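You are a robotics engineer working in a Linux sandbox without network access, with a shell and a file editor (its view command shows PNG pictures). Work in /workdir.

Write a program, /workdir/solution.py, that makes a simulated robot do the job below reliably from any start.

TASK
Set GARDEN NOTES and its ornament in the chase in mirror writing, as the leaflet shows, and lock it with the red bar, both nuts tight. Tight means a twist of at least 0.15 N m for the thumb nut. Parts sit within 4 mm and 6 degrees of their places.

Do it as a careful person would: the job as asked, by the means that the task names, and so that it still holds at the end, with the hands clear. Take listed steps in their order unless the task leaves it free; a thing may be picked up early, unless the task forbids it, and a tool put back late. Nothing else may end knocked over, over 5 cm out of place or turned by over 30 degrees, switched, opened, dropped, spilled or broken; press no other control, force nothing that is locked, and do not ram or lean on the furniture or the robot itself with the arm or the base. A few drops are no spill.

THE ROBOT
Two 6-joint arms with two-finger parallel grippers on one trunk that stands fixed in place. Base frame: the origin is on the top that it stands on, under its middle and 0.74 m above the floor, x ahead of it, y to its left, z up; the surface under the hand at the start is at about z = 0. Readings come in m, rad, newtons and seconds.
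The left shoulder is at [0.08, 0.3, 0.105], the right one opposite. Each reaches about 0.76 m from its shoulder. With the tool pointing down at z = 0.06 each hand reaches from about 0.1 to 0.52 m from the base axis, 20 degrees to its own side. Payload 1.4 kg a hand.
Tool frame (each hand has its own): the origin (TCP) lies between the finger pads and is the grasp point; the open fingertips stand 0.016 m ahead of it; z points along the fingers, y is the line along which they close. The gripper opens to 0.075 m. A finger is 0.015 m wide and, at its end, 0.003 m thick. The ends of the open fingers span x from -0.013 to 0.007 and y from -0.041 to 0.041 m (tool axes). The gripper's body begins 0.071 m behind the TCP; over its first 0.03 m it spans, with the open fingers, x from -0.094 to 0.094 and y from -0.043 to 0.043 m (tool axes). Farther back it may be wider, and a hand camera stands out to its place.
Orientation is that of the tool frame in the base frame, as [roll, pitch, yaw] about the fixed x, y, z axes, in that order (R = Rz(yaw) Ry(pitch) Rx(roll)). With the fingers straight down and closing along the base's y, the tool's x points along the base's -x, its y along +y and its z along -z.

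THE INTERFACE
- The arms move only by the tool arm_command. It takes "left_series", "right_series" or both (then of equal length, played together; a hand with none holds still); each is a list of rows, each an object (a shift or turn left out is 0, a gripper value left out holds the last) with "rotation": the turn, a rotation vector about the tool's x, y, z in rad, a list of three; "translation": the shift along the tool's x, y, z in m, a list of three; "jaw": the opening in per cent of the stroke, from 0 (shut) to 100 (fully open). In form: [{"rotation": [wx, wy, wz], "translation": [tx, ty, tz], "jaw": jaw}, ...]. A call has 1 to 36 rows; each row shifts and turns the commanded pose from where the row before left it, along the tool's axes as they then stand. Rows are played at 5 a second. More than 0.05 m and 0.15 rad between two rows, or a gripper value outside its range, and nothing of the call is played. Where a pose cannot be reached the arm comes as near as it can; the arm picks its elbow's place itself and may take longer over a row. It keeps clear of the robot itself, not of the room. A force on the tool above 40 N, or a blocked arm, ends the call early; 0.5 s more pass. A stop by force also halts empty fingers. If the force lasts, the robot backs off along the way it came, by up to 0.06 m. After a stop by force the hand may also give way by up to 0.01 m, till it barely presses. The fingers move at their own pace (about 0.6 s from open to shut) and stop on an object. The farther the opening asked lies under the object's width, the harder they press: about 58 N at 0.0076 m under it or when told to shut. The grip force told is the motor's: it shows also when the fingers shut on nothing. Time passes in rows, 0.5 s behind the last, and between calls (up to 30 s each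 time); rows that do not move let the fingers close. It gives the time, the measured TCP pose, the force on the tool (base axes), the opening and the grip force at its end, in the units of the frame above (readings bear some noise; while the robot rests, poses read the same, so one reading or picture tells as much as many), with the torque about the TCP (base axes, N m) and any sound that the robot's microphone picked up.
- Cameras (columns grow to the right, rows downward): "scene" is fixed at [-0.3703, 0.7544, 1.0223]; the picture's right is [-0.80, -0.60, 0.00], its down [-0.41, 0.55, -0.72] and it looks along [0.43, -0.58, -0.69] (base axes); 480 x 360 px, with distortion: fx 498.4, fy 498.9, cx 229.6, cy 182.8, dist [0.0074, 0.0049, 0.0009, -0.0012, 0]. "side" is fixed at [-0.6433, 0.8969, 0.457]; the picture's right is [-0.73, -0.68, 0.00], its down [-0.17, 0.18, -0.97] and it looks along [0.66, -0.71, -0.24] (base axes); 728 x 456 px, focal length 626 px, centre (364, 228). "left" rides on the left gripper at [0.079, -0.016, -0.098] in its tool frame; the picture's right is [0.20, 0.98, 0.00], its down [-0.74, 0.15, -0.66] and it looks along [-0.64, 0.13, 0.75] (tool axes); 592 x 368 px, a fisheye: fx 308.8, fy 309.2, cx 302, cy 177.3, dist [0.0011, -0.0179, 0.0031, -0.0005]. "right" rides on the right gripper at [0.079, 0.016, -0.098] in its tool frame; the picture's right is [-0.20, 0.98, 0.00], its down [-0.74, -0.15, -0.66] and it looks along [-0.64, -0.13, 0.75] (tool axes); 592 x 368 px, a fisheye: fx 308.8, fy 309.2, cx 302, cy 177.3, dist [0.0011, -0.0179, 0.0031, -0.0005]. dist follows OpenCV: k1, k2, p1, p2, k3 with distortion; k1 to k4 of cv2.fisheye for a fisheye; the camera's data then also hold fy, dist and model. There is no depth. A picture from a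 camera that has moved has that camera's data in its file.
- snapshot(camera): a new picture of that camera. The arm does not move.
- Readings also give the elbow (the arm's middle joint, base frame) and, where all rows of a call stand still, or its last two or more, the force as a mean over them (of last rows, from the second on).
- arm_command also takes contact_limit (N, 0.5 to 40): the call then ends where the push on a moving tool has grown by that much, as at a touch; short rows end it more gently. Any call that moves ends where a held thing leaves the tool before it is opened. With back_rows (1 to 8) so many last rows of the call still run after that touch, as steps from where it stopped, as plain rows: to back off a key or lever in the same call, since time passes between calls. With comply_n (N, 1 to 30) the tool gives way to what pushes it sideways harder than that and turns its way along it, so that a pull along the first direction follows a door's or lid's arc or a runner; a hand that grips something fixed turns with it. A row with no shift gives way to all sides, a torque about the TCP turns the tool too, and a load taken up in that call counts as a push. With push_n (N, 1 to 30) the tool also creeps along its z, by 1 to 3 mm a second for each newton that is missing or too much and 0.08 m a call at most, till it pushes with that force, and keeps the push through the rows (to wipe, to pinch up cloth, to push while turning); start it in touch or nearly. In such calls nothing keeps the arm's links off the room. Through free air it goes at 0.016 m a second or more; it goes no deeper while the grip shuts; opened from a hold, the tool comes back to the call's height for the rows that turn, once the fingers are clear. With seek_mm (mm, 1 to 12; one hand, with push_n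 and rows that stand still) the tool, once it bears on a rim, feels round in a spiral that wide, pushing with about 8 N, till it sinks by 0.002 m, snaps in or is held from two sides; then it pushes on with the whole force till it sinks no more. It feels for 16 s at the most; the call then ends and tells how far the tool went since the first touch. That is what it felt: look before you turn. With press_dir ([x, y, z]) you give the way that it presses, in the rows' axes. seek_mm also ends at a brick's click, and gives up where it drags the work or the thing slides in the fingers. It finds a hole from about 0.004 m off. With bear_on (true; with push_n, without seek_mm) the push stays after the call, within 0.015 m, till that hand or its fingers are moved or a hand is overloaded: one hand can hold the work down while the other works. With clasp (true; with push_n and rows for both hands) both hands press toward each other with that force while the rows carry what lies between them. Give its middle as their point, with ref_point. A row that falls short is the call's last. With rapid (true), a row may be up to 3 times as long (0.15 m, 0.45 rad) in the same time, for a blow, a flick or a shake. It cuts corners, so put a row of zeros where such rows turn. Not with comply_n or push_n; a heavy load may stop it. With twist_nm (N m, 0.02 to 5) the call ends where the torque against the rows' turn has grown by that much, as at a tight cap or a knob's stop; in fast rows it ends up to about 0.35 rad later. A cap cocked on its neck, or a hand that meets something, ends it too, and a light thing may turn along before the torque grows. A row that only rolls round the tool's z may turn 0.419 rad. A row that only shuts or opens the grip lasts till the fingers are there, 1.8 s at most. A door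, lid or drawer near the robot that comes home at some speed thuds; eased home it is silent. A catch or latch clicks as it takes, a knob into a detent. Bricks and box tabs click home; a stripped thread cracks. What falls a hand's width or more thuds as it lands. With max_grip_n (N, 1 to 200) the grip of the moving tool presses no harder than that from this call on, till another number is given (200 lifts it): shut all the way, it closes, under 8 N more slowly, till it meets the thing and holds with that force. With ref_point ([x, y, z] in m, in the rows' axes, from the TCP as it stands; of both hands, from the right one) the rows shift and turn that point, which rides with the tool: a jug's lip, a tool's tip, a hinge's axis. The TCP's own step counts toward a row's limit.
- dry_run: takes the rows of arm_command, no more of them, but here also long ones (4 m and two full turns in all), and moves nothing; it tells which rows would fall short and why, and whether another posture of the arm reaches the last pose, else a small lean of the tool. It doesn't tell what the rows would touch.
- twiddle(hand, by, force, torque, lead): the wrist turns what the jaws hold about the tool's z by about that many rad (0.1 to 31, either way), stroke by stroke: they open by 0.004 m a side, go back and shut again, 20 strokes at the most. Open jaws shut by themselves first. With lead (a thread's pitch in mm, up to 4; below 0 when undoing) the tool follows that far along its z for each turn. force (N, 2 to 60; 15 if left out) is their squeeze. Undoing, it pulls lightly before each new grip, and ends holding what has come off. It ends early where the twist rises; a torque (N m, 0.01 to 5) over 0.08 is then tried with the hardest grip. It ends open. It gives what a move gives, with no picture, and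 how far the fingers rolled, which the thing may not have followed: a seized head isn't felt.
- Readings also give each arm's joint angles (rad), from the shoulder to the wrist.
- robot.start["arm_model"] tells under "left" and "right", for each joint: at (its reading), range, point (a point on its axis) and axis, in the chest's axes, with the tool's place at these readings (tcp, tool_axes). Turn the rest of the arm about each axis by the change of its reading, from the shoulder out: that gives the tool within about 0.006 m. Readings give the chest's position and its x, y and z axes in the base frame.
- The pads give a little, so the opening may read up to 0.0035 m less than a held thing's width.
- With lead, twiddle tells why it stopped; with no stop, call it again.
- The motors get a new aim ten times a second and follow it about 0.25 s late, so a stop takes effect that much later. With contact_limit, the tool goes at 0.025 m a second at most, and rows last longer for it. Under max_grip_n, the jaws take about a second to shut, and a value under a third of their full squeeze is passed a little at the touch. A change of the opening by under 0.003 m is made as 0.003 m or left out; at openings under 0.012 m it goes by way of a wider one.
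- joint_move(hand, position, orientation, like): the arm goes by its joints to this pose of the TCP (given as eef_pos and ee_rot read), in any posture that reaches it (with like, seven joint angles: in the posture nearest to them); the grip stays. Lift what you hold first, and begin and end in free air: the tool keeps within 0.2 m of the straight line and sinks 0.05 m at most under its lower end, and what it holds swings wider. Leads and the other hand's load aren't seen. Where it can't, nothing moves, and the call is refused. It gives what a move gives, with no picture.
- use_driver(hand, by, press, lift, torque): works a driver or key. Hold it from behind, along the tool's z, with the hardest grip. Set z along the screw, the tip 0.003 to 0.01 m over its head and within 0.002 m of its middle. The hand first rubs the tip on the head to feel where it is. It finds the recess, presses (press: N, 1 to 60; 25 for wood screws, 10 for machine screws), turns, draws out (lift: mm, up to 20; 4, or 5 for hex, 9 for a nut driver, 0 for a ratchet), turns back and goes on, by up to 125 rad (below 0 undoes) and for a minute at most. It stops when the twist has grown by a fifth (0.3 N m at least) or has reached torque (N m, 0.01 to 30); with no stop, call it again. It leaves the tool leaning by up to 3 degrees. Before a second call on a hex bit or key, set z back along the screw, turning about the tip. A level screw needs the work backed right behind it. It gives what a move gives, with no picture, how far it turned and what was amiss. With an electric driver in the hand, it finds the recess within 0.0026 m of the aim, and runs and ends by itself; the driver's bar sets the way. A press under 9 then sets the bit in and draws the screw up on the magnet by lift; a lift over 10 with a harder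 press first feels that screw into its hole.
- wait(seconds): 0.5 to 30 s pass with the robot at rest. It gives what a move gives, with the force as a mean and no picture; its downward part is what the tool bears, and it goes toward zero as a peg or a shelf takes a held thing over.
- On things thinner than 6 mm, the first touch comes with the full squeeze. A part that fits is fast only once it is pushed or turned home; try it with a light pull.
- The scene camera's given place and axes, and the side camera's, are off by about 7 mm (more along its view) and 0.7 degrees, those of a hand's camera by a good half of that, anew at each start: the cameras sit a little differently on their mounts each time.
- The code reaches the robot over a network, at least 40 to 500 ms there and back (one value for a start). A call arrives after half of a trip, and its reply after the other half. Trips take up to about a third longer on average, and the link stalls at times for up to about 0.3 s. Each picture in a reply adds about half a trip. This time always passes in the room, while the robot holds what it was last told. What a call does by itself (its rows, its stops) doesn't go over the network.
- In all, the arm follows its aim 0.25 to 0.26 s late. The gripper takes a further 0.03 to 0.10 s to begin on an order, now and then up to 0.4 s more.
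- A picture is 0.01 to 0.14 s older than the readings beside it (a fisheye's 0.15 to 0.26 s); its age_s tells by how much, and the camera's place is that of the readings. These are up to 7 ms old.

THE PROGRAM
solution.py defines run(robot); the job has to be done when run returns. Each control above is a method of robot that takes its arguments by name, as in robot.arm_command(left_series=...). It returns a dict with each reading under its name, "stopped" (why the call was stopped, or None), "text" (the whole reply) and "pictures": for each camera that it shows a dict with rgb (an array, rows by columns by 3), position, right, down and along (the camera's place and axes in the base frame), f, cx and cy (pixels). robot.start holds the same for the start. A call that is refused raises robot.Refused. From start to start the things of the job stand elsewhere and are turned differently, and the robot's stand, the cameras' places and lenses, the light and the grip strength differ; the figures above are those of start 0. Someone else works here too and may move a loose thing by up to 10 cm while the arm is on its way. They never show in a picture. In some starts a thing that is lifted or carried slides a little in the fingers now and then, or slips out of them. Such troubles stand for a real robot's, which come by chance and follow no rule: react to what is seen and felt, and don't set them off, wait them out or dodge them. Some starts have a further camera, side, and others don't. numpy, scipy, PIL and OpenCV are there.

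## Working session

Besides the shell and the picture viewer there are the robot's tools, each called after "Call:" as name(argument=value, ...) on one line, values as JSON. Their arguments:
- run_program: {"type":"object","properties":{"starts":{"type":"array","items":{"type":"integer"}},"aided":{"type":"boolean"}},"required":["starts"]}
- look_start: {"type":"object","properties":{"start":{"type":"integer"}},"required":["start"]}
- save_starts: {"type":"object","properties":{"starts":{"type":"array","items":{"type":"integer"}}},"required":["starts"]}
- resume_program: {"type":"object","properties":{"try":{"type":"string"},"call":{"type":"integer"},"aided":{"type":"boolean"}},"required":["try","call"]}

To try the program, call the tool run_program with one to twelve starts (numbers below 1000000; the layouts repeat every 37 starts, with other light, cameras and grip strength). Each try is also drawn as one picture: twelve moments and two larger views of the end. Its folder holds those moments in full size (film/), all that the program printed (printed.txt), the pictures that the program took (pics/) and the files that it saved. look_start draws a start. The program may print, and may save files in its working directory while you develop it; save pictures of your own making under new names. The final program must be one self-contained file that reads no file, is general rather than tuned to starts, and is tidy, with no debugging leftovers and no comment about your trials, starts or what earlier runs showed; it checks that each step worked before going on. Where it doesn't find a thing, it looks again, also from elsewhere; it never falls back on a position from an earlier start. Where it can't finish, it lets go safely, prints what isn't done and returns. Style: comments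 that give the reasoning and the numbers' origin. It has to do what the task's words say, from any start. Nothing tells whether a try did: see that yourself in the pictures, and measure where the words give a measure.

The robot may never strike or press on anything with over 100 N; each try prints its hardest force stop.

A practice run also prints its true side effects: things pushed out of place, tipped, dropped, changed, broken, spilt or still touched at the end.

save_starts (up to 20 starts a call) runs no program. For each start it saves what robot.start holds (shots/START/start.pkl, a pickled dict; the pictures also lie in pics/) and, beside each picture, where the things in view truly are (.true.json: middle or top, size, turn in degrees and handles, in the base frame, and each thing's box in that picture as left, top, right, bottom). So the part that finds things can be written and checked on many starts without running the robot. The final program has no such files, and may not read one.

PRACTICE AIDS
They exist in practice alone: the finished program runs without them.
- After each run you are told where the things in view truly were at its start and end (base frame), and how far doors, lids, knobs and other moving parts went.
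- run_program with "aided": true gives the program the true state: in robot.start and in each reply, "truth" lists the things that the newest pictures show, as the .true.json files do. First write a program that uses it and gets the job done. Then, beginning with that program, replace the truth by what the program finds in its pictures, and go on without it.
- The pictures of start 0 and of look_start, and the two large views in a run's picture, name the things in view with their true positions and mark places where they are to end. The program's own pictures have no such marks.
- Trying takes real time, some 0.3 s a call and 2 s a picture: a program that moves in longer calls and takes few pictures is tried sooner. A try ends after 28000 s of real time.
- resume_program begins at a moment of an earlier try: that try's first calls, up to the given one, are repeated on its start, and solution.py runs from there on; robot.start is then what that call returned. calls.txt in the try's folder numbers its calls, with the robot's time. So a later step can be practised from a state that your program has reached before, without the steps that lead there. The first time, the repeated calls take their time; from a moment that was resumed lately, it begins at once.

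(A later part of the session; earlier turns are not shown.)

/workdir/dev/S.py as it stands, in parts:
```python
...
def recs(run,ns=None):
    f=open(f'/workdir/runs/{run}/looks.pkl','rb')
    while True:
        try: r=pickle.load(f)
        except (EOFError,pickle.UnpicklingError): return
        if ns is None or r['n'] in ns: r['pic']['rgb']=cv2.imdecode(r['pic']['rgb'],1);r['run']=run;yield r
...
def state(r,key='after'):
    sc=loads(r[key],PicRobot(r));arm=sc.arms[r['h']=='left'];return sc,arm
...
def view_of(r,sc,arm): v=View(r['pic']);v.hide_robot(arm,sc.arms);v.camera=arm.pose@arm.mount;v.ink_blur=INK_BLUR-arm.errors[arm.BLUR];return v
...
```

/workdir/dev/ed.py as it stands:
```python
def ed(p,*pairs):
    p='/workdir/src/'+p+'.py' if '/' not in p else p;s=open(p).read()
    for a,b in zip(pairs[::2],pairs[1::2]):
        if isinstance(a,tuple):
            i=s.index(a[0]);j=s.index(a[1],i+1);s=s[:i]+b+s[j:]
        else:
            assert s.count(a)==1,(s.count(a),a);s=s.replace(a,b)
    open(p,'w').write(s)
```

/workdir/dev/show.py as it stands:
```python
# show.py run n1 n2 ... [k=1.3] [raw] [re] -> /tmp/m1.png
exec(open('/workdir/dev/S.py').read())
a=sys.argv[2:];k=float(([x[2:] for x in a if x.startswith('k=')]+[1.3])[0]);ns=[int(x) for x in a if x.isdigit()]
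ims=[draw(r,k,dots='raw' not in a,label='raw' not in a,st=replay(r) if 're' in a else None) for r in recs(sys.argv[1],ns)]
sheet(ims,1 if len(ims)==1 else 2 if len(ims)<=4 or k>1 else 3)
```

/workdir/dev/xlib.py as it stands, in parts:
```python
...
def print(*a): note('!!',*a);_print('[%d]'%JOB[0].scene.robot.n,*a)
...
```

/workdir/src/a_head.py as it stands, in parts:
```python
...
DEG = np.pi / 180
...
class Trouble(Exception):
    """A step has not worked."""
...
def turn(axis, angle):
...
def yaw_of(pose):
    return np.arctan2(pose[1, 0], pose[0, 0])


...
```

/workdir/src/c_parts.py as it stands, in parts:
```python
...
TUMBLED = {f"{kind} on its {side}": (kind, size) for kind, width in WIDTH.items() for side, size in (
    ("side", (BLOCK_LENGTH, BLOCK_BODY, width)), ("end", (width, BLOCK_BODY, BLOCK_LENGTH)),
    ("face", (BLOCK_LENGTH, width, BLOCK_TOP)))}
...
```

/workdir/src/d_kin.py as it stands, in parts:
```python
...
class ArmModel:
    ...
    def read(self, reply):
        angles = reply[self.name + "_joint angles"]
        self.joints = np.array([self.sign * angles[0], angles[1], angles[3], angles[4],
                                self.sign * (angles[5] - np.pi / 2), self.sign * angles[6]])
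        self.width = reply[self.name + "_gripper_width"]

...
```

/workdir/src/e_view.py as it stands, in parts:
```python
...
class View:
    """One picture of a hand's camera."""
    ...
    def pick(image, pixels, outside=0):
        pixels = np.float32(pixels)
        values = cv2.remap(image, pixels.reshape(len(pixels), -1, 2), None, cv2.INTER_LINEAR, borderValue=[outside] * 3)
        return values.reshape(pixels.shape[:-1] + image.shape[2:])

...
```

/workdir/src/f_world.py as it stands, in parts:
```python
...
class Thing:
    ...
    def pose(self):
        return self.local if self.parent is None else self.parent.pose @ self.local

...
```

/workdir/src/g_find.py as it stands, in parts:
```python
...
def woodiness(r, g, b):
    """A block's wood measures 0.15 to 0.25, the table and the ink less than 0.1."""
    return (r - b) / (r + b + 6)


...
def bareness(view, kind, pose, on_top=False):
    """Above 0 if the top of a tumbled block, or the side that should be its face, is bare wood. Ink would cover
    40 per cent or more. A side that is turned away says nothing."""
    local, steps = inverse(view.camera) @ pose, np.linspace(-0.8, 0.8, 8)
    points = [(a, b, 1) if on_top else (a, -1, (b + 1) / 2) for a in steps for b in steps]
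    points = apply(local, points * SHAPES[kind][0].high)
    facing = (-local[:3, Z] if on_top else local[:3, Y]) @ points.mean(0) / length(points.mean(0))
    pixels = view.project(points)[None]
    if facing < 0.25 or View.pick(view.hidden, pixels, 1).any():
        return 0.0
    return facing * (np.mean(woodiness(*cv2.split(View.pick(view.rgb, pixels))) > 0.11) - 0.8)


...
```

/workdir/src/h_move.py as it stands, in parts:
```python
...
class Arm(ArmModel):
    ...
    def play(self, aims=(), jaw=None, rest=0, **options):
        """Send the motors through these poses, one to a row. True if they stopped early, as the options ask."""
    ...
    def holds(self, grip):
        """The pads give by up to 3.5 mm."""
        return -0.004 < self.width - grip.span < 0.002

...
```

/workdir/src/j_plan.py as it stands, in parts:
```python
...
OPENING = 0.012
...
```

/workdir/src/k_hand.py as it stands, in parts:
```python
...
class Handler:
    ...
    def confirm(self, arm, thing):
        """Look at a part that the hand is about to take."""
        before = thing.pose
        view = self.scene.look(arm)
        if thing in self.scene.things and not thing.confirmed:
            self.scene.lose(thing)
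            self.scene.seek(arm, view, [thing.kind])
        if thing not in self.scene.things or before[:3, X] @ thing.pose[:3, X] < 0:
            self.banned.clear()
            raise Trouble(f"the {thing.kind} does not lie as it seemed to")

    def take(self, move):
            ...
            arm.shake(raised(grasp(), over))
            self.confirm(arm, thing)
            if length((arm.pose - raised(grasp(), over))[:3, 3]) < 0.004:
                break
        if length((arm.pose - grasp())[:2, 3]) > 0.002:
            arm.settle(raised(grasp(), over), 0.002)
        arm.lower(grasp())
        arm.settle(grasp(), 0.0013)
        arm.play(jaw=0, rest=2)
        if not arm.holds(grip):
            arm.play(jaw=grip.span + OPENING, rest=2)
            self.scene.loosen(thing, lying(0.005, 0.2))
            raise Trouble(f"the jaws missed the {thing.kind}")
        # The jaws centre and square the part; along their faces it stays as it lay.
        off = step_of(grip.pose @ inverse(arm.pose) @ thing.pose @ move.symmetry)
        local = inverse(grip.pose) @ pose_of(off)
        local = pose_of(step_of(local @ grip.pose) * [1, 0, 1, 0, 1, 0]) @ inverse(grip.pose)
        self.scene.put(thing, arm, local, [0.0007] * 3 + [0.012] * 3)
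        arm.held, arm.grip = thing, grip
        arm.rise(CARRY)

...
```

```bash
cd /workdir; for s in 223 225 226 227 229 230; do echo == $s; grep -n -B4 "jaws missed" runs/032_start$s/log.txt | cut -c1-170 | head -30; done
```

```text
== 223
130-127 345 l take.settle.shake   lag [  2 -11  16  -4   1   0] F [-1  0 -1] M0.02 w31.9 
131-128 347 l take.settle.shake   lag [ 1 -4  6  1  0  1] F [-1  0 -1] M-0.03 w31.9 
132-129 349 l x_roll.take.take   lag [ 1 -4  6  1  0  1] F [0 0 0] M0.00 w22.8 
133-130 350 l x_roll.take.take   lag [ 1 -4  6  1  0  1] F [0 0 0] M0.01 w32.6 
134:!! x the jaws missed the A on its end
--
140-135 368 l take.lower.descend   lag [  1  -3  14 -13  -5  -6] F [0 0 1] M-0.04 w32.6 
141-136 370 l take.settle.shake   lag [ 1 -2  8 -1  1 -1] F [1 0 0] M-0.03 w32.6 
142-137 371 l x_roll.take.take   lag [ 1 -2  8 -1  1 -1] F [0 0 1] M0.02 w22.6 
143-138 372 l x_roll.take.take   lag [ 0 -2  4 -1  1 -1] F [ 1  0 -1] M0.01 w32.6 
144:!! x the jaws missed the A on its end
--
150-143 390 l take.lower.descend   lag [  2  -3  16 -18   1   9] F [-1  0  1] M0.00 w32.6 
151-144 392 l take.settle.shake   lag [ 1 -3  8 -5  1  2] F [1 1 0] M-0.01 w32.6 
152-145 393 l x_roll.take.take   lag [ 1 -3  8 -7  1  2] F [0 0 0] M0.02 w22.6 
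153-146 394 l x_roll.take.take   lag [ 1 -5 11 -7  1  2] F [-2  0  0] M-0.01 w32.6 
154:!! x the jaws missed the A on its end
--
160-151 412 l take.lower.descend   lag [ -1   2  18 -21   1   6] F [0 0 1] M-0.01 w32.6 
161-152 415 l take.settle.shake   lag [ 2 -3 10 -5  1  3] F [ 0  0 -1] M0.03 w32.6 
162-153 416 l x_roll.take.take   lag [ 2 -3 10 -5  1  1] F [-1  0  0] M-0.02 w22.8 
163-154 417 l x_roll.take.take   lag [ 2 -3 10 -4  1  1] F [0 0 0] M-0.01 w32.6 
164:!! x the jaws missed the A on its end
--
172-159 432 l take.lower.descend   lag [  5  -6  18 -18   1  -1] F [0 0 1] M-0.03 w41.8 
173-160 434 l take.settle.shake   lag [  3  -5  11 -10   1   5] F [0 0 0] M0.01 w41.8 
174-161 436 l x_right.take.take   lag [  3  -5  11 -12   1   5] F [0 0 0] M0.01 w33.1 
175-162 437 l x_right.take.take   lag [  1  -5  11 -12   1   5] F [0 0 0] M-0.02 w42.0 
176:!! r the jaws missed the A on its end
== 225
70-65 207 l take.lower.descend   lag [ 1  5  0 -7  3 -3] F [ 1 -1  1] M-0.02 w31.9 
71-66 210 l take.settle.shake   lag [ 1  0 -3  2  1 -2] F [-1  0  1] M0.03 w31.9 
72-67 211 l x_right.take.take   lag [ 1  0 -3  4  1 -2] F [-1 -1  0] M-0.03 w22.7 
73-68 213 l x_right.take.take   lag [ 3  2 -3  4  1 -2] F [ 1 -1  1] M-0.04 w32.8 
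74:!! r the jaws missed the A on its side
== 226
134-123 352 r take.lower.descend   lag [-3  5  0 -9 -7 -2] F [0 0 1] M-0.02 w32.1 
135-124 355 r take.settle.shake   lag [-2  0  0  0 -4 -3] F [-1  0 -1] M0.00 w32.1 
136-125 356 r x_roll.take.take   lag [-3 -1  2 -2 -4 -3] F [0 1 0] M-0.02 w22.5 
137-126 358 r x_roll.take.take   lag [-3 -1  2 -2 -4 -3] F [0 0 0] M0.01 w32.4 
138:!! x the jaws missed the R on its side
--
146-133 383 r take.settle.shake   lag [-6 -1 -1 -1 -4 -3] F [1 0 0] M-0.01 w32.4 
147-134 385 r take.settle.shake   lag [-3 -2  5 -1 -5  0] F [-2  0  0] M0.00 w32.4 
148-135 386 r x_roll.take.take   lag [-3 -2  5  1 -5  0] F [0 0 0] M-0.01 w22.5 
149-136 388 r x_roll.take.take   lag [-1 -2  5 -1 -3  0] F [-2  0 -1] M0.01 w32.7 
150:!! x the jaws missed the R on its side
== 227
96-93 258 l take.settle.shake   lag [ 4  0 -1 -1  3  0] F [0 0 0] M-0.03 w32.0 
97-94 261 l take.settle.shake   lag [ 5  2  1 -3  3  2] F [0 0 0] M-0.01 w32.0 
98-95 262 l x_roll.take.take   lag [ 7  2  1 -3  3  2] F [1 0 0] M0.01 w22.6 
99-96 263 l x_roll.take.take   lag [ 5  2  1 -3  3  4] F [ 1  0 -1] M-0.01 w32.5 
100:!! x the jaws missed the leaf on its end
--
106-101 280 l take.lower.descend   lag [ -4   7   3 -15  -1 -14] F [0 0 0] M-0.02 w32.5 
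107-102 283 l take.settle.shake   lag [ 1 -3 -2  2  1 -2] F [ 1  0 -1] M0.00 w32.5 
108-103 284 l x_roll.take.take   lag [ 1 -3  2  2  1 -2] F [-1  2  0] M0.00 w22.6 
109-104 285 l x_roll.take.take   lag [ 1 -3  2  2  1 -2] F [0 1 0] M0.00 w32.5 
110:!! x the jaws missed the leaf on its end
--
119-112 311 l take.settle.shake   lag [ 3  3  3 -5  1  1] F [0 1 0] M0.03 w32.5 
120-113 314 l take.settle.shake   lag [ 0 -3  3 -2  1 -2] F [0 0 0] M0.01 w32.5 
121-114 315 l x_roll.take.take   lag [-1 -3  3 -2  1 -2] F [ 1  0 -1] M0.01 w22.6 
122-115 316 l x_roll.take.take   lag [-1 -3  3 -2  1 -2] F [0 0 0] M0.01 w32.5 
123:!! x the jaws missed the leaf on its end
--
130-121 335 l take.lower.descend   lag [ 2  5 -1 -7 -2 -5] F [0 0 1] M-0.06 w32.5 
131-122 337 l take.settle.shake   lag [-3 -2  6 -2 -1  0] F [0 2 0] M0.01 w32.5 
132-123 339 l x_roll.take.take   lag [-6 -2  6 -2 -1  0] F [ 0 -1  0] M-0.05 w22.6 
133-124 340 l x_roll.take.take   lag [-3 -1  4 -2 -1  0] F [ 1 -2  0] M0.04 w32.5 
134:!! x the jaws missed the leaf on its end
--
147-134 370 r take.settle.shake   lag [ 1  1 -5  0 -1  0] F [1 2 1] M-0.02 w32.0 
148-135 373 r take.settle.shake   lag [ 0  2 -5  3 -1 -2] F [1 3 0] M0.00 w32.0 
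149-136 374 r x_right.take.take   lag [-2  2 -2  3 -3 -2] F [ 0 -2  0] M0.02 w22.6 
150-137 375 r x_right.take.take   lag [-4  2 -4  3 -3 -2] F [1 2 0] M0.02 w32.5 
151:!! r the jaws missed the leaf on its end
== 229
164-144 418 l take.settle.shake   lag [ 0 -4  5  0  3 -1] F [1 0 0] M0.01 w42.2 
165-145 420 l take.settle.shake   lag [ 5 -2  2  1  3  1] F [-1  0  0] M0.02 w42.2 
166-146 421 l x_right.take.take   lag [-1 -2  2 -1  1 -1] F [0 0 0] M0.03 w33.0 
167-147 422 l x_right.take.take   lag [-1 -2  2 -1  1 -1] F [0 0 0] M-0.02 w42.2 
168:!! r the jaws missed the A on its end
--
175-152 444 l take.lower.descend   lag [ -5   1   5 -12 -11   9] F [ 0 -1  1] M0.08 w32.0 
176-153 446 l take.settle.shake   lag [-5  0  0  2 -4 -3] F [2 0 0] M-0.01 w32.0 
177-154 447 l x_right.take.take   lag [-5 -2  0  1 -4 -3] F [0 1 0] M0.03 w22.4 
178-155 449 l x_right.take.take   lag [-3 -2 -2  1 -4 -3] F [0 0 0] M0.01 w32.6 
179:!! r the jaws missed the A on its end
== 230
194-175 504 l take.settle.shake   lag [-3 -2 10 -6 -4 -1] F [ 0 -1  0] M0.01 w32.0 
195-176 506 l take.settle.shake   lag [-3  0 -1 -3 -4 -5] F [ 4 -1  0] M-0.03 w32.0 
196-177 508 l x_roll.take.take   lag [-3  3 -8  2 -4 -5] F [ 3 -1 -1] M0.03 w22.4 
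197-178 509 l x_roll.take.take   lag [-4  1  4  0 -4 -5] F [ 0  0 -1] M-0.03 w32.5 
198:!! x the jaws missed the T on its side
```

```bash
cd /workdir; awk '/XTUMBLE T/{f=1} f' runs/032_start224/log.txt | grep -E "LOOK|TAKE|XFOUND|!!" | cut -c1-150 | tail -42; echo; awk '/XTUMBLE T/{f=1} f' runs/032_start230/log.txt | grep -E "LOOK|TAKE|XFOUND|!!" | cut -c1-150 | tail -52
```

```text
222 LOOK l find.survey.glance 18    wall-445
226 LOOK r find.survey.glance 18 chase:183/0.96   wall-444
228 LOOK r find.survey.glance 18    wall-442
232 LOOK l find.survey.glance 18 chase:162/0.90   wall-442
236 LOOK r find.survey.glance 18 chase:144/0.92   wall-443
240 LOOK l find.survey.glance 18    wall-443
244 LOOK r find.survey.glance 18 chase:144/0.92   wall-443
248 LOOK l find.survey.glance 18 chase:21/0.98   wall-443
250 LOOK l find.survey.glance 18    wall-443
254 LOOK r find.survey.glance 18 nut:30/0.45 chase:155/0.90   wall-442
256 LOOK r find.survey.glance 19 chase:211/0.95 T on its end:25/0.51   wall-443
258 LOOK r find.survey.glance 19 chase:214/0.95   wall-443
XFOUND T on its end votes 0.0 t 732
TAKE T on its end right 1 -32  cost 3.3 [217.6  -0.6] spot[260.2 -40. ]
261 LOOK r take.take.confirm 19 chase:39/0.86 T on its end:23/0.09   
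!! r the T on its end does not lie as it seemed to
266 LOOK l find.survey.glance 18 chase:76/0.94   wall-443
270 LOOK r find.survey.glance 19 chase:136/0.79   wall-444
XFOUND T on its side votes 0.0 t 769
TAKE T on its side right 1 -32  cost 3.4 [220.4   3.9] spot[152.7  12.7]
273 LOOK r take.take.confirm 19 E:78/0.54 A:76/0.53 chase:155/0.91 S:94/0.37   
!! r the T on its side does not lie as it seemed to
XFOUND T on its side votes 0.9 t 783
TAKE T on its side right 1 -32  cost 3.4 [220.6   4.2] spot[152.7  12.7]
277 LOOK r take.take.confirm 19 chase:44/0.88   
!! r the T on its side does not lie as it seemed to
XFOUND T on its side votes 5.2 t 798
TAKE T on its side right 1 -32  cost 3.4 [220.6   4.1] spot[152.7  12.7]
281 LOOK r take.take.confirm 19 E:78/0.57 A:73/0.53 chase:156/0.89 S:94/0.37   
!! r the T on its side does not lie as it seemed to
XFOUND T on its side votes 0.5 t 813
TAKE T on its side right 1 -32  cost 3.4 [220.8   4.2] spot[152.7  12.7]
285 LOOK r take.take.confirm 19 chase:44/0.90   
!! r the T on its side does not lie as it seemed to
XFOUND T on its side votes 5.6 t 828
TAKE T on its side right 1 -32  cost 3.4 [220.7   4.1] spot[152.7  12.7]
289 LOOK r take.take.confirm 19 E:78/0.58 A:73/0.51 chase:157/0.90 S:94/0.36   
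298 LOOK r x_right.put_down.release 18 chase:30/0.88   
302 LOOK l find.survey.glance 19 T+:71/0.90   wall-444
304 LOOK l find.survey.glance 19 chase:159/0.94   wall-443
XFOUND T votes 0.0 t 878
!! righted T

182 LOOK l take.take.confirm 19 chase:12/0.93   
192 LOOK l x_roll.put_down.release 19 chase:182/0.87   
TAKE T on its side left 1 32  cost 3.1 [399.3  80.1] spot[400.   69.5]
195 LOOK l take.take.confirm 19    
205 LOOK l x_roll.put_down.release 18 chase:194/0.95 E:26/0.59 O:67/0.58 N:48/0.50   
!! tumbled T face
207 LOOK l find.survey.glance 18 chase:167/0.89   wall-544
209 LOOK l find.survey.glance 19 chase:283/0.90   wall-544
XFOUND T on its side votes 0.3 t 587
TAKE T on its side right 1 -32  cost 3.7 [398.1  84.1] spot[314.7 100. ]
214 LOOK r take.take.confirm 19 T on its side:13/0.39   
!! r the T on its side does not lie as it seemed to
219 LOOK l find.survey.glance 18 chase:171/0.89   wall-545
221 LOOK l find.survey.glance 19 chase:130/0.91 D+:105/0.92  LOST D wall-545
XFOUND T on its side votes 0.0 t 625
TAKE T on its side right 1 -32  cost 3.7 [398.5  85.3] spot[314.7 100. ]
226 LOOK r take.take.confirm 19 T on its side:13/0.03   
!! r the T on its side does not lie as it seemed to
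231 LOOK l find.survey.glance 18 chase:173/0.91   wall-547
233 LOOK l find.survey.glance 19 chase:130/0.93   wall-547
XFOUND T on its side votes 0.0 t 663
TAKE T on its side right 1 -32  cost 3.7 [398.1  85.3] spot[314.7 100. ]
238 LOOK r take.take.confirm 19 T on its side:13/0.43   
!! r the T on its side does not lie as it seemed to
243 LOOK l find.survey.glance 18 chase:171/0.88   wall-546
245 LOOK l find.survey.glance 19 chase:89/0.92 E+:62/0.79  LOST E wall-546
XFOUND T on its face votes 0.0 t 701
TAKE T on its face right 1 -32  cost 3.7 [398.3  84. ] spot[315.2 100. ]
250 LOOK r take.take.confirm 19 T on its face:13/0.17   
!! r the T on its face does not lie as it seemed to
255 LOOK l find.survey.glance 18 chase:173/0.90   wall-546
257 LOOK l find.survey.glance 19 chase:127/0.93   wall-545
XFOUND T on its side votes 0.0 t 738
TAKE T on its side right 1 -32  cost 3.7 [398.1  85. ] spot[314.7 100. ]
262 LOOK r take.take.confirm 19 T on its side:13/0.06   
!! r the T on its side does not lie as it seemed to
267 LOOK l find.survey.glance 18 chase:171/0.93   wall-546
269 LOOK l find.survey.glance 19    wall-546
XFOUND T on its face votes 0.0 t 777
TAKE T on its face left 3 32  cost 3.4 [397.5  84.3] spot[400.    4.8]
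272 LOOK l take.take.confirm 19 chase:30/0.90   
281 LOOK l x_right.put_down.release 18 chase:223/0.90 O:67/0.59 N:45/0.49 D:42/0.19   
283 LOOK l find.survey.glance 18 chase:284/0.95   wall-546
285 LOOK l find.survey.glance 19 chase:272/0.95   wall-546
XFOUND T on its side votes 0.4 t 818
TAKE T on its side right 1 -32  cost 3.8 [399.4  19. ] spot[292.7  12.7]
290 LOOK r take.take.confirm 19 A:70/0.53 N:36/0.58 chase:81/0.93   
!! r the T on its side does not lie as it seemed to
XFOUND T on its side votes 4.9 t 840
TAKE T on its side left 1 -32  cost 3.9 [398.8  18.9] spot[274.7  40. ]
296 LOOK l take.take.confirm 19 chase:195/0.92 D:50/0.11   
!! r the T on its side does not lie as it seemed to
```

```bash
cd /workdir; cat src/f_world.py
```

```text
# ---------------------------------------------------------------- tracking

def lying(place, angle):
    """The uncertainty of a part that lies flat."""
    return np.array([place, place, 0.0002, 0.003, 0.003, angle])


def sliding(place, angle):
    """The uncertainty that a push along the table adds."""
    return np.array([place, place, 0, 0, 0, angle])


class Thing:
    """A part, with its pose in the frame of what carries it: the table (None), the chase or a hand."""

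    def __init__(self, kind, local, parent=None):
        self.kind, self.local, self.parent = kind, local, parent
        self.shown, self.support, self.best, self.votes = 0, 0.0, 0.0, 0.0
        self.seen_from, self.doubted = [], False
        self.outline = sum(len(prism.outline) for prism in SHAPES[kind] if prism.material != WOOD)

    @property
    def pose(self):
        return self.local if self.parent is None else self.parent.pose @ self.local

    def nudge(self, step):
        self.local = self.local @ pose_of(step)

    @property
    def confirmed(self):
        """Did the last picture show enough of its outline, and where the model has it? A letter can half fit one
        stroke off, so more is asked of what is in doubt."""
        return self.shown >= 12 and self.support > (0.5 if self.sure and not self.doubted else 0.68)

    @property
    def sure(self):
        """Seen from two places 4 cm apart, and once clearly. True parts mostly show 0.8 to 0.95 of their outline,
        chance likenesses in the leaflet or in other things up to 0.74."""
        return bool(self.best > 0.78 and length(np.ptp(self.seen_from, axis=0)) > 0.04)


def carry_over(pose):
    """Turns a small step of a frame into the step of another frame that is fixed to it at this pose."""
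    back = pose[:3, :3].T
    return np.block([[back, back @ np.cross(pose[:3, 3], np.eye(3))], [np.zeros((3, 3)), back]])


def cast(things, poses, rays):
    """For rays from the camera, with the things' poses in its frame: reach, material and index of what is met."""
    reach, material, owner = np.full(len(rays), np.inf), np.full(len(rays), TABLE), np.full(len(rays), -1)
    for index, (thing, pose) in enumerate(zip(things, poses)):
        eye, local = inverse(pose)[:3, 3], rays @ pose[:3, :3] + 1e-12
        size = length(SHAPES[thing.kind][0].high) + 0.003
        k = np.flatnonzero(eye @ eye - (local @ eye) ** 2 < size ** 2)
        for prism in SHAPES[thing.kind] if len(k) else ():
            met = prism.hit(eye, local[k])
            nearer = met < reach[k]
            reach[k[nearer]], material[k[nearer]], owner[k[nearer]] = met[nearer], prism.material, index
    return reach, material, owner


class Edges:
    """The points of the things' outlines that a picture should show, and what it shows there."""

    def __init__(self, view, things, poses, reach):
        rows = []
        for index, (thing, pose) in enumerate(zip(things, poses)):
            for prism in SHAPES[thing.kind]:
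                points, tangents, quarters = prism.silhouette(inverse(pose)[:3, 3])
                labels = np.tile((index, prism.material), (len(points), 1))
                rows.append(np.c_[apply(pose, points), tangents @ pose[:3, :3].T, labels, quarters])
        rows = np.vstack(rows)
        pixels, normals = view.edge_pixels(rows[:, :3], rows[:, 3:6])
        k = np.flatnonzero(View.pick(view.hidden, pixels[:, None] + [[-3], [3]] * normals[:, None], 1).max(1) == 0)
        probes = np.vstack([pixels[k] + d * normals[k] for d in (-1.5, 1.5)])
        depth, material, met = (a.reshape(2, -1) for a in cast(things, poses, view.rays(probes)))
        owner, inside, quarter = rows[k, 6:].astype(int).T
        contrasts = CONTRAST[inside, material[1]]
        clear = (met[0] == owner) & (material[0] == inside) & contrasts.any(1) & (depth.min(0) > length(rows[k, :3]) - 0.015)
        k = k[clear]
        self.points, self.pixels, self.normals = rows[k, :3], pixels[k], normals[k]
        self.owner, self.quarter, self.inky = owner[clear], quarter[clear], inside[clear] == INK
        self.offsets = self.steepness = np.zeros(0)
        if len(k):
            self.offsets, self.steepness = view.find_edges(self.pixels, self.normals, contrasts[clear], reach)
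        self.offsets = self.offsets + view.ink_blur * self.inky
        self.weights = edge_weights(self.offsets, self.steepness, reach)
        self.slopes = view.slopes(self.points, self.normals)

    def support(self, index):
        """How well a thing's outline is found, from 0 to 1: in all, and on each of its sides that shows.

        An edge may be 1.2 pixels off, or 0.6 mm where that is more."""
        own = self.owner == index
        allowed = np.maximum(1.2, 0.0006 * length(self.slopes[own]))
        fit = np.exp(-(self.offsets[own] / allowed) ** 2) * np.clip(self.steepness[own] / 0.06, 0, 1)
        sides = {q: fit[self.quarter[own] == q].mean() for q in range(4) if np.sum(self.quarter[own] == q) >= 4}
        return (fit.mean() if sides else 0.0), sides


class World:
    """A Kalman filter over both arms' errors and all parts' poses."""

    def __init__(self, arms):
        self.arms, self.things = list(arms), []
        self.covariance = np.diag(np.concatenate([arm.SPREAD for arm in arms]) ** 2)

    def span(self, node):
        size = len(ArmModel.SPREAD)
        if node in self.arms:
            return np.arange(size) + size * self.arms.index(node)
        return np.arange(6) + size * len(self.arms) + 6 * self.things.index(node)

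    def add(self, thing, spread):
        self.things.append(thing)
        self.covariance = np.pad(self.covariance, (0, 6))
        self.loosen(thing, spread)

    def remove(self, thing):
        span = self.span(thing)
        self.covariance = np.delete(np.delete(self.covariance, span, 0), span, 1)
        self.things.remove(thing)

    def loosen(self, thing, spread):
        span = self.span(thing)
        self.covariance[span, span] += np.square(spread)

    def put(self, thing, parent, local, spread):
        """The thing now rides on parent, and only this is known of its pose."""
        self.remove(thing)
        thing.parent, thing.local, thing.shown = parent, local, 0
        self.add(thing, spread)

    def turn_round(self, thing):
        thing.local = thing.local @ turn(Z, np.pi)
        signs = np.ones(len(self.covariance))
        signs[self.span(thing)] = -1, -1, 1, -1, -1, 1
        self.covariance *= np.outer(signs, signs)

    def age_slack(self, arm):
        """The slack is forgotten over about 0.3 rad of joint travel, and in part by any move."""
        kept = 0.9 * np.exp(-length(arm.joints - arm.seen_at) / 0.3)
        span = self.span(arm)[arm.SLACK]
        arm.errors[arm.SLACK] *= kept
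        self.covariance[span] *= kept
        self.covariance[:, span] *= kept
        self.covariance[span, span] += (1 - kept ** 2) * arm.SPREAD[arm.SLACK] ** 2
        arm.seen_at = arm.joints

    def poses_in(self, arm):
        back = inverse(arm.pose @ arm.mount)
        return [back @ thing.pose for thing in self.things]

    def rows(self, arm, sensitivity, poses, points, slopes, owner):
        """How the pixel measures of points on the things change with the filter's state."""
        rows = np.zeros((len(points), len(self.covariance)))
        for index in np.unique(owner):
            k, thing = np.flatnonzero(owner == index), self.things[index]
            local = slopes[k] @ poses[index][:3, :3]
            own = np.c_[local, np.cross(apply(inverse(poses[index]), points[k]), local)]
            rows[np.ix_(k, self.span(thing))] = own
            if thing.parent in self.things:
                rows[np.ix_(k, self.span(thing.parent))] = own @ carry_over(thing.local)
            if thing.parent is not arm:
                rows[np.ix_(k, self.span(arm))] = -own @ carry_over(arm.mount @ poses[index]) @ sensitivity
        return rows

    def update(self, arm, view, reaches, sightings=()):
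        """Fit arm and things to the picture's edges, from coarse to fine. Sightings (thing, point on it, pixel)
        only lead the fit near enough to begin."""
        if not self.things:
            return
        sensitivity, prior = arm.sensitivity(), np.linalg.inv(self.covariance)
        total, blur = np.zeros(len(prior)), self.span(arm)[arm.BLUR]

        def solve(rows, offsets, weights):
            rows = rows * weights[:, None]
            information = prior + rows.T @ rows
            step = np.linalg.solve(information, rows.T @ (offsets * weights) - prior @ total)
            total[:] += step
            for node in self.arms + self.things:
                node.nudge(step[self.span(node)])
            return information

        for tolerance in (30, 10, 4, 2) if sightings else ():
            poses = self.poses_in(arm)
            owner = np.repeat([self.things.index(thing) for thing, _, _ in sightings], 2)
            points = np.array([apply(poses[i], point) for i, (_, point, _) in zip(owner[::2], sightings)])
            offsets = np.array([pixel for _, _, pixel in sightings]) - view.project(points)
            points = np.repeat(points, 2, 0)
            slopes = view.slopes(points, np.tile(np.eye(2), (len(sightings), 1)))
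            solve(self.rows(arm, sensitivity, poses, points, slopes, owner), offsets.ravel(),
                  np.repeat(1 / np.hypot(1, length(offsets) / tolerance), 2))
        information = prior
        for last, reach in zip([False] * len(reaches) + [True], [*reaches, 2]):
            poses, view.ink_blur = self.poses_in(arm), INK_BLUR - arm.errors[arm.BLUR]
            edges = Edges(view, self.things, poses, reach)
            for index, thing in enumerate(self.things if reach == 2 else ()):
                thing.shown, (thing.support, sides) = np.sum(edges.owner == index), edges.support(index)
                ends = [sides[q] for q in (0, 2) if q in sides]
                if ends and thing.kind in ("stick", "bar"):
                    # Misplaced lengthwise, it would still fit along its long sides.
                    thing.support = min(thing.support, 0.2 + 2 * max(ends))
                if last and not thing.confirmed:
                    edges.weights[edges.owner == index] = 0
            rows = self.rows(arm, sensitivity, poses, edges.points, edges.slopes, edges.owner)
            rows[:, blur] = edges.inky
            information = solve(rows, edges.offsets, edges.weights)
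        covariance = np.linalg.inv(information)
        self.covariance = (covariance + covariance.T) / 2
        # Errors of the models are the same along an edge, so no picture may settle a part for good.
        view.camera = arm.pose @ arm.mount
        for thing in self.things:
            if thing.confirmed:
                thing.doubted = False
                self.loosen(thing, sliding(0.0002, 0.0002 / length(SHAPES[thing.kind][0].high)))
                thing.seen_from.append(view.camera[:3, 3])
                thing.best = max(thing.best, thing.support * (thing.shown > 0.3 * thing.outline))
```

```bash
cd /workdir; python dev/show.py 032_start230 214 226 272 290 k=1.2; cp /tmp/m1.png /tmp/m2.png; python dev/show.py 032_start224 273 277 k=1.3 raw
```

```text
(no output)
```

View /tmp/m2.png

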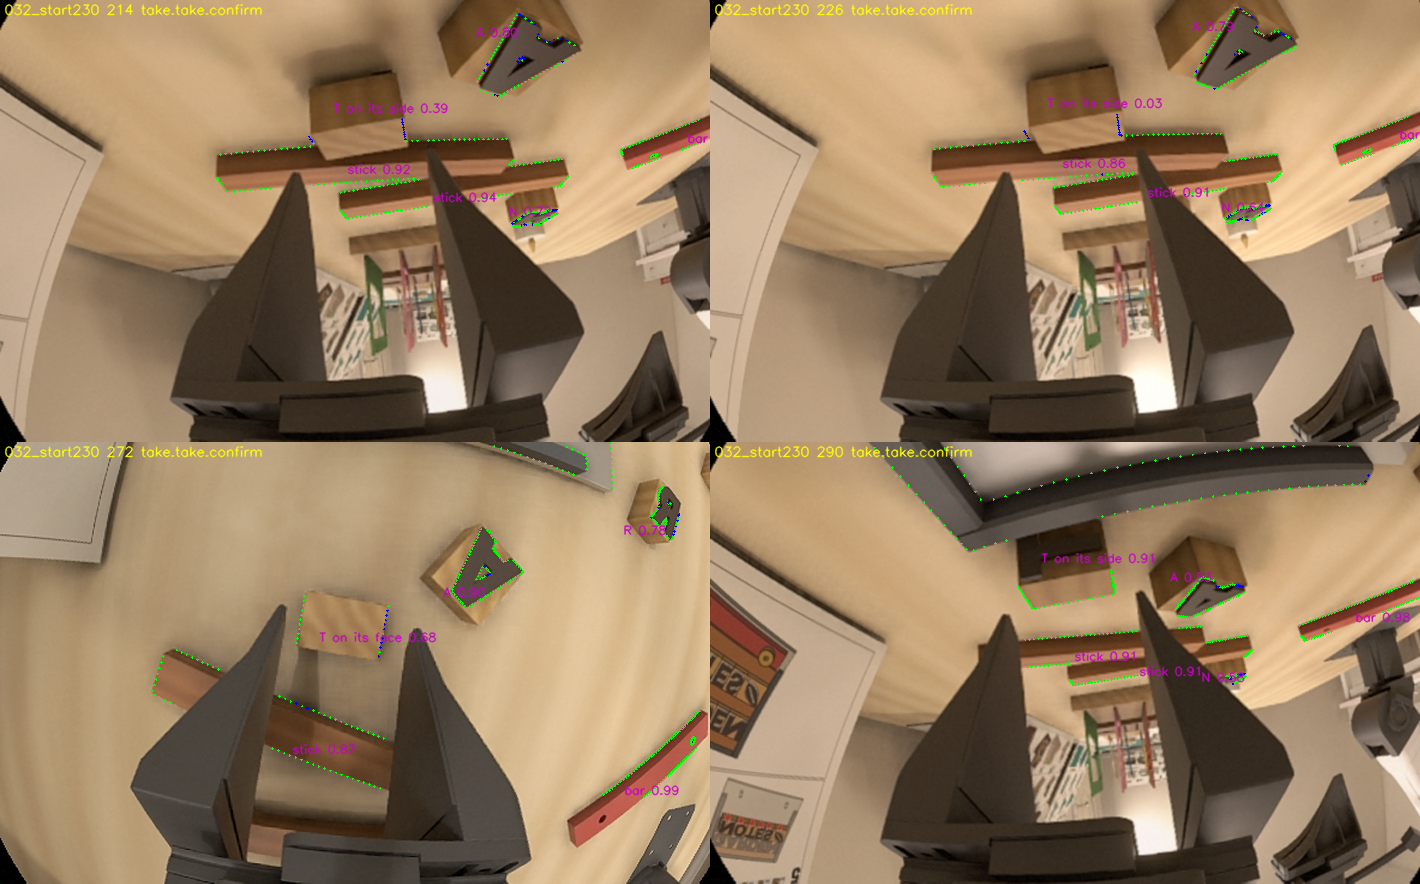

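View /tmp/m1.png

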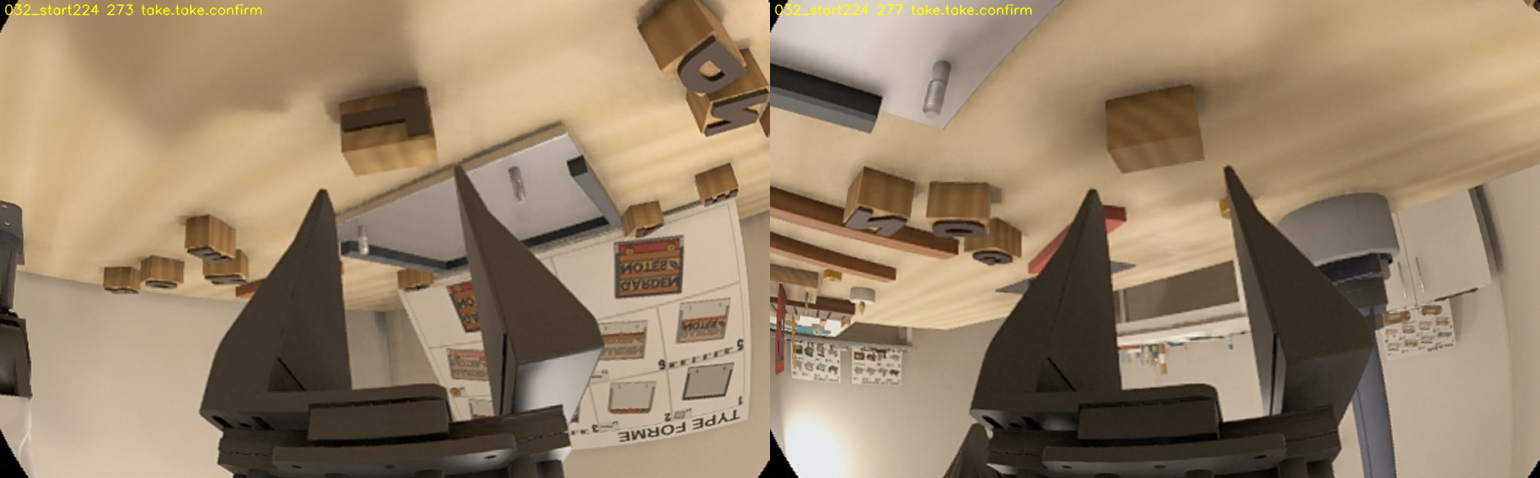

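```bash
cd /workdir; cat > /tmp/e.py <<'E'
exec(open('/workdir/dev/ed.py').read())
ed('g_find','''    return facing * (np.mean(woodiness(*cv2.split(View.pick(view.rgb, pixels))) > 0.11) - 0.8)''',
'''    r, g, b = cv2.split(View.pick(view.rgb, pixels))
    # In the table's reflected light ink is as brown as wood, but only half as bright.
    yellow = r - 0.7 * b
    return facing * (np.mean((woodiness(r, g, b) > 0.11) & (yellow > 0.6 * np.percentile(yellow, 90))) - 0.8)''')
ed('k_hand','''            self.banned.clear()
            raise Trouble(f"the {thing.kind} does not lie as it seemed to")''','''            # For an upright part that is no fault of the grip; a tumbled block shows little outline from some sides.
            if thing.kind not in TUMBLED:
                self.banned.clear()
            raise Trouble(f"the {thing.kind} does not lie as it seemed to")''',
'''        arm.play(jaw=0, rest=2)
        if not arm.holds(grip):
            arm.play(jaw=grip.span + OPENING, rest=2)
            self.scene.loosen''','''        arm.play(jaw=0, rest=2)
        # Pictures tell a tumbled block's sizes only roughly, and its face juts out by 3 mm.
        if thing.kind in TUMBLED and abs(arm.width - grip.span) < 0.006:
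            grip = grip._replace(span=arm.width)
        if not arm.holds(grip):
            arm.play(jaw=grip.span + OPENING, rest=2)
            self.scene.loosen''')
E
python /tmp/e.py
cat > /tmp/t.py <<'E'
exec(open('/workdir/dev/S.py').read())
import sys
for s in sys.argv[1:]:
  run='032_start'+s
  for r in recs(run):
    sc,a=state(r)
    ts=[t for t in sc.things if t.kind in TUMBLED and t.confirmed]
    if not ts: continue
    v=view_of(r,sc,a);v.rgb/=np.median(a.casts or [np.ones(3)],0).astype(np.float32)
    for t in ts: print(s,r['n'],t.kind,'y%d'%(yaw_of(t.pose)/DEG),'face %.2f back %.2f top %.2f'%(bareness(v,t.kind,t.pose),bareness(v,t.kind,t.pose@turn(Z,np.pi)),bareness(v,t.kind,t.pose,True)),'votes %.1f'%t.votes)
E
python /tmp/t.py 224 229 230 | cut -c1-90
```

```text
224 79 D on its end y-178 face -0.17 back 0.00 top 0.14 votes 0.3
224 82 D on its end y-178 face -0.49 back 0.00 top 0.09 votes 0.9
224 117 G on its side y-119 face 0.00 back 0.00 top -0.19 votes 0.0
224 120 G on its side y-119 face 0.00 back 0.15 top 0.08 votes 6.0
224 139 G on its end y-121 face 0.00 back 0.00 top 0.17 votes 0.0
224 153 G on its face y60 face 0.00 back 0.00 top 0.18 votes 0.0
224 155 G on its face y59 face 0.00 back 0.06 top 0.18 votes 0.7
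224 160 G on its face y59 face 0.00 back 0.00 top 0.20 votes 0.7
224 177 G on its face y-178 face -0.14 back 0.00 top 0.08 votes 1.2
224 185 G on its side y-179 face -0.19 back 0.00 top 0.18 votes 0.7
224 188 G on its side y-179 face -0.38 back 0.00 top 0.09 votes 8.4
224 258 T on its end y60 face 0.00 back 0.00 top -0.09 votes 0.0
224 270 T on its side y-120 face 0.00 back 0.00 top 0.07 votes 0.0
224 273 T on its side y59 face 0.00 back -0.31 top 0.10 votes 0.9
224 277 T on its side y-120 face 0.00 back 0.16 top 0.09 votes 5.2
224 281 T on its side y59 face 0.00 back -0.35 top 0.09 votes 0.5
224 285 T on its side y-120 face 0.00 back 0.16 top 0.09 votes 5.6
224 289 T on its side y-120 face -0.31 back 0.00 top 0.09 votes 6.6
229 63 leaf on its side y-89 face 0.00 back 0.06 top 0.19 votes 0.5
229 68 leaf on its side y-89 face 0.00 back 0.00 top 0.20 votes 0.5
229 101 R on its side y179 face 0.00 back 0.00 top 0.18 votes 0.0
229 104 R on its side y179 face 0.00 back 0.00 top 0.07 votes 0.0
229 138 A on its end y150 face 0.00 back -0.13 top 0.16 votes 0.4
229 141 A on its end y151 face 0.00 back 0.00 top 0.20 votes 0.4
229 151 A on its end y150 face 0.00 back 0.00 top 0.19 votes 0.4
229 159 A on its end y-29 face 0.00 back 0.03 top 0.17 votes 0.5
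229 168 A on its end y-29 face 0.00 back 0.00 top 0.17 votes 0.0
229 176 A on its side y-29 face 0.00 back 0.00 top 0.17 votes 0.0
229 179 A on its side y151 face 0.00 back -0.40 top -0.38 votes 4.7
229 183 A on its side y150 face 0.00 back 0.00 top 0.12 votes 4.7
229 206 A on its face y151 face 0.00 back 0.00 top -0.13 votes 0.0
230 81 G on its end y-179 face 0.00 back 0.00 top 0.14 votes 0.0
230 84 G on its end y-179 face -0.41 back 0.00 top 0.10 votes 11.7
230 129 D on its side y58 face 0.00 back 0.00 top -0.06 votes 0.0
230 132 D on its side y58 face 0.00 back 0.00 top 0.20 votes 0.0
230 166 T on its side y-29 face 0.00 back 0.06 top 0.16 votes 0.6
230 169 T on its side y-29 face 0.00 back 0.00 top 0.15 votes 0.6
230 182 T on its side y-30 face 0.00 back 0.00 top 0.15 votes 0.6
230 192 T on its side y-30 face 0.00 back 0.00 top 0.15 votes 0.6
230 195 T on its side y-30 face 0.00 back 0.00 top 0.20 votes 0.6
230 209 T on its side y0 face 0.00 back 0.03 top 0.12 votes 0.3
230 221 T on its side y-1 face 0.00 back 0.00 top 0.15 votes 0.0
230 233 T on its side y-1 face 0.00 back 0.00 top 0.15 votes 0.0
230 245 T on its face y-1 face 0.00 back 0.00 top 0.12 votes 0.0
230 257 T on its side y0 face 0.00 back 0.00 top 0.15 votes 0.0
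230 269 T on its face y179 face 0.00 back 0.00 top -0.12 votes 0.0
230 272 T on its face y179 face 0.00 back 0.00 top 0.20 votes 0.0
230 285 T on its side y-1 face 0.00 back 0.05 top -0.06 votes 0.4
230 290 T on its side y179 face 0.00 back -0.39 top -0.38 votes 4.9
230 296 T on its side y0 face 0.00 back 0.17 top 0.09 votes 2.0
```

```bash
cd /workdir; cat > /tmp/e.py <<'E'
exec(open('/workdir/dev/ed.py').read())
ed('g_find','''    # In the table's reflected light ink is as brown as wood, but only half as bright.
    yellow = r - 0.7 * b
    return facing * (np.mean((woodiness(r, g, b) > 0.11) & (yellow > 0.6 * np.percentile(yellow, 90))) - 0.8)''',
'''    # On a side, in the light that the table throws back, ink is as brown as wood but only half as bright.
    bright = on_top | (r - 0.7 * b > 0.6 * np.percentile(r - 0.7 * b, 90))
    return facing * (np.mean(bright & (woodiness(r, g, b) > 0.11)) - 0.8)''')
E
python /tmp/e.py
awk '/XTUMBLE O/{f=1} f' runs/032_start227/log.txt | grep -E "LOOK|TAKE|XFOUND|!!|STOP" | cut -c1-150 | tail -32; echo;  awk '/XTUMBLE R/{f=1} f' runs/032_start228/log.txt | grep -E "LOOK|TAKE|XFOUND|!!|STOP" | cut -c1-130 | uniq -f1 | head -70
```

```text
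224 LOOK r find.survey.glance 19 chase:112/0.76   wall-439
226 LOOK r find.survey.glance 19 chase:135/0.91 O on its side:26/0.57 N+:109/0.84  LOST N wall-438
228 LOOK r find.survey.glance 19 chase:138/0.95 R+:101/0.88  LOST R wall-438
TAKE O on its face left 3 -32  cost 3.5 [ 221.2 -156.4] spot[ 290.6 -160. ]
233 LOOK l take.take.confirm 19   LOST R 
236 651 l take.lower.descend   lag [ -6  17  32 -55 -14  -4] F [ 1 -2  5] M-0.04 w47.3 STOP stopped in row 5 (left hand): the force on the tool change
238 654 l take.lower.descend   lag [ -5  20  32 -52 -17   2] F [-1  3 -1] M0.01 w47.1 STOP stopped in row 4 (left hand): the force on the tool changed
!! x something is in the way, 15 mm too high
TAKE O on its face left 3 -32  cost 3.5 [ 221.  -156.7] spot[ 290.6 -160. ]
243 LOOK l take.take.confirm 19    
244 664 l take.lower.descend   lag [ -4  13  39 -67 -13  -2] F [-1  2  0] M-0.01 w47.1 STOP stopped in row 5 (left hand): the force on the tool change
246 666 l take.lower.descend   lag [ -3  16  30 -59 -17   1] F [ 3 -3  3] M0.01 w47.1 STOP stopped in row 4 (left hand): the force on the tool changed
!! x something is in the way, 13 mm too high
TAKE O on its face left 3 -32  cost 3.5 [ 220.9 -156.8] spot[ 290.6 -160. ]
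251 LOOK l take.take.confirm 19    
252 678 l take.lower.descend   lag [ -2  11  43 -58 -15  -6] F [2 0 2] M0.00 w47.1 STOP stopped in row 7 (left hand): the force on the tool changed by
254 680 l take.lower.descend   lag [ -3   9  49 -52 -21  -1] F [-2  4  0] M-0.04 w47.1 STOP stopped in row 4 (left hand): the force on the tool change
!! x something is in the way, 15 mm too high
!! tumbled O end
XFOUND O on its face votes 20.3 t 682
TAKE O on its face right 2 0  cost 6.8 [ 220.9 -157. ] spot[ 260. -200.]
261 LOOK r take.take.confirm 19 chase:165/0.87 O on its face:47/0.53   
273 LOOK r x_right.put_down.release 19 chase:97/0.82   
XFOUND O on its face votes 20.3 t 728
TAKE O on its face right 1 -32  cost 3.1 [ 259.5 -201.2] spot[ 268.1 -214. ]
276 LOOK r take.take.confirm 19 chase:58/0.89   
282 754 r put_down.lower.descend   lag [  2  26  16 -56   9  -6] F [0 1 3] M-0.08 w33.0 STOP stopped in row 11 (right hand): the force on the tool cha
284 756 r put_down.lower.descend   lag [  1  24  14 -58   3   0] F [1 1 4] M-0.11 w33.0 STOP stopped in row 3 (right hand): the force on the tool chan
!! r something is in the way, 9 mm too high
286 759 r x_right.free_hand.rise   lag [ 4 -1  1  7  2  1] F [ 0  1 -1] M-0.01 w0.0 STOP stopped in row 5 (right hand): the held thing left the tool; 
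!! Stopped: the O on its face has slipped.
!! Not done: stick, N, E, D, R, A, G, stick, leaf, S, E, T, O, N, stick, bar, nut, nut.

TAKE R right 2 -32  cost 3.9 [ 388.6 -152.8] spot[ 245.5 -129.6]
76 LOOK r take.take.confirm 19 chase:147/0.84 N:18/0.55   
87 LOOK r x_roll.put_down.release 18 chase:217/0.94   
89 LOOK r find.survey.glance 18 chase:235/0.95   wall-440
93 LOOK l find.survey.glance 18 chase:70/0.90 nut:23/0.40   wall-440
97 LOOK r find.survey.glance 18 chase:134/0.96   wall-441
99 LOOK r find.survey.glance 18 chase:237/0.95   wall-441
103 LOOK l find.survey.glance 18 chase:237/0.95   wall-441
107 LOOK r find.survey.glance 18 chase:138/0.93 G:25/0.09   wall-441
111 LOOK l find.survey.glance 18 stick:26/0.55   wall-441
115 LOOK r find.survey.glance 18 chase:149/0.95   wall-441
117 LOOK r find.survey.glance 18    wall-441
119 LOOK r find.survey.glance 18    wall-442
121 LOOK r find.survey.glance 18 chase:216/0.95  LOST R on its end wall-442
123 LOOK r find.survey.glance 19 stick:48/0.44 chase:218/0.94  LOST R on its face wall-442
TAKE R on its side right 3 -32  cost 3.8 [ 238.5 -121.1] spot[270.9  -0. ]
126 LOOK r take.take.confirm 20 chase:202/0.92   
135 LOOK r x_roll.put_down.release 19 chase:67/0.89   
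!! tumbled R face
139 LOOK l find.survey.glance 19 chase:233/0.94 R on its face:58/0.19   wall-443
143 LOOK r find.survey.glance 19 chase:173/0.95  LOST R on its end wall-443
145 LOOK r find.survey.glance 18 chase:181/0.97 S:41/0.53  LOST R on its face wall-443
147 LOOK r find.survey.glance 18 chase:169/0.88   wall-443
151 LOOK l find.survey.glance 18 stick+:84/0.92  LOST stick wall-443
153 LOOK l find.survey.glance 18    wall-443
159 LOOK r find.survey.glance 18 leaf:75/0.09 chase:207/0.96   wall-444
161 LOOK r find.survey.glance 18    wall-444
167 LOOK l find.survey.glance 18    wall-444
173 LOOK r find.survey.glance 18 chase:105/0.82   wall-443
177 LOOK l find.survey.glance 18 chase:109/0.97   wall-443
179 LOOK l find.survey.glance 18    wall-443
183 LOOK r find.survey.glance 18    wall-444
185 LOOK r find.survey.glance 19 stick+:108/0.80   wall-444
187 LOOK r find.survey.glance 20 chase:63/0.96 bar:42/0.54   wall-444
XFOUND R on its end votes 0.2 t 573
TAKE R on its end right 3 32  cost 4.7 [ 546.9 -138.5] spot[ 517.5 -150.1]
191 LOOK r take.take.confirm 20 chase:147/0.92 R on its end:23/0.11   
!! r the R on its end does not lie as it seemed to
194 LOOK r find.survey.glance 19 chase:159/0.96 stick:92/0.52   wall-444
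196 LOOK r find.survey.glance 19    wall-445
198 LOOK r find.survey.glance 19 chase:106/0.85  LOST R on its side wall-444
200 LOOK r find.survey.glance 19 chase:179/0.96 S:52/0.53  LOST R on its end wall-443
203 LOOK r find.survey.glance 20 chase:218/0.94  LOST R on its end wall-444
205 LOOK r find.survey.glance 19 chase:194/0.88  LOST R on its face wall-444
207 LOOK r find.survey.glance 19 D:49/0.46 chase:85/0.92 stick:115/0.52   wall-444
209 LOOK r find.survey.glance 20 chase:216/0.94   wall-445
211 LOOK r find.survey.glance 20 chase:54/0.97 stick:115/0.42 R on its face:40/0.26  LOST R on its end wall-445
214 LOOK r find.survey.glance 20 stick:110/0.57   wall-444
216 LOOK r find.survey.glance 19 chase:103/0.85  LOST R on its face wall-445
218 LOOK r find.survey.glance 20 stick:24/0.36 stick+:85/0.95  LOST stick wall-445
220 LOOK r find.survey.glance 20    wall-445
222 LOOK r find.survey.glance 20 chase:121/0.94 stick:115/0.43 R on its face:58/0.33   wall-445
224 LOOK r find.survey.glance 20 chase:156/0.94 R on its face:58/0.39   wall-445
226 LOOK r find.survey.glance 20 stick:77/0.58 R on its face:58/0.57   wall-445
230 LOOK l find.survey.glance 20 chase:21/0.96   wall-445
232 LOOK l find.survey.glance 20    wall-445
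236 LOOK l find.survey.glance 20 chase:136/0.94   wall-445
240 LOOK r find.survey.glance 20 stick:108/0.50 R on its face:58/0.43   wall-446
244 LOOK l find.survey.glance 20    wall-446
248 LOOK r find.survey.glance 20 stick:35/0.39   wall-445
252 LOOK l find.survey.glance 20    wall-445
254 LOOK l find.survey.glance 21 leaf+:75/0.70   wall-445
!! r no R is to be found
TAKE G left 0 -32  cost 3.8 [  94.9 -150.7] spot[ 234.5 -129.6]
257 LOOK l take.take.confirm 21 stick:117/0.35   
264 859 l put_down.lower.descend   lag [ -1  30  28 -70   0   9] F [3 1 4] M-0.02 w32.8 STOP stopped in row 10 (left hand): the fo
266 861 l put_down.lower.descend   lag [ -4  32  24 -63 -13  23] F [1 1 2] M-0.03 w32.8 STOP stopped in row 4 (left hand): the for
!! x something is in the way, 13 mm too high
270 873 l put_down.lower.descend   lag [ -2   7  12 -19  -6   4] F [0 3 0] M0.00 w32.8 STOP stopped in row 11 (left hand): the for
274 LOOK l free_hand.put_down.release 21 chase:147/0.91 R on its face:41/0.15   
```

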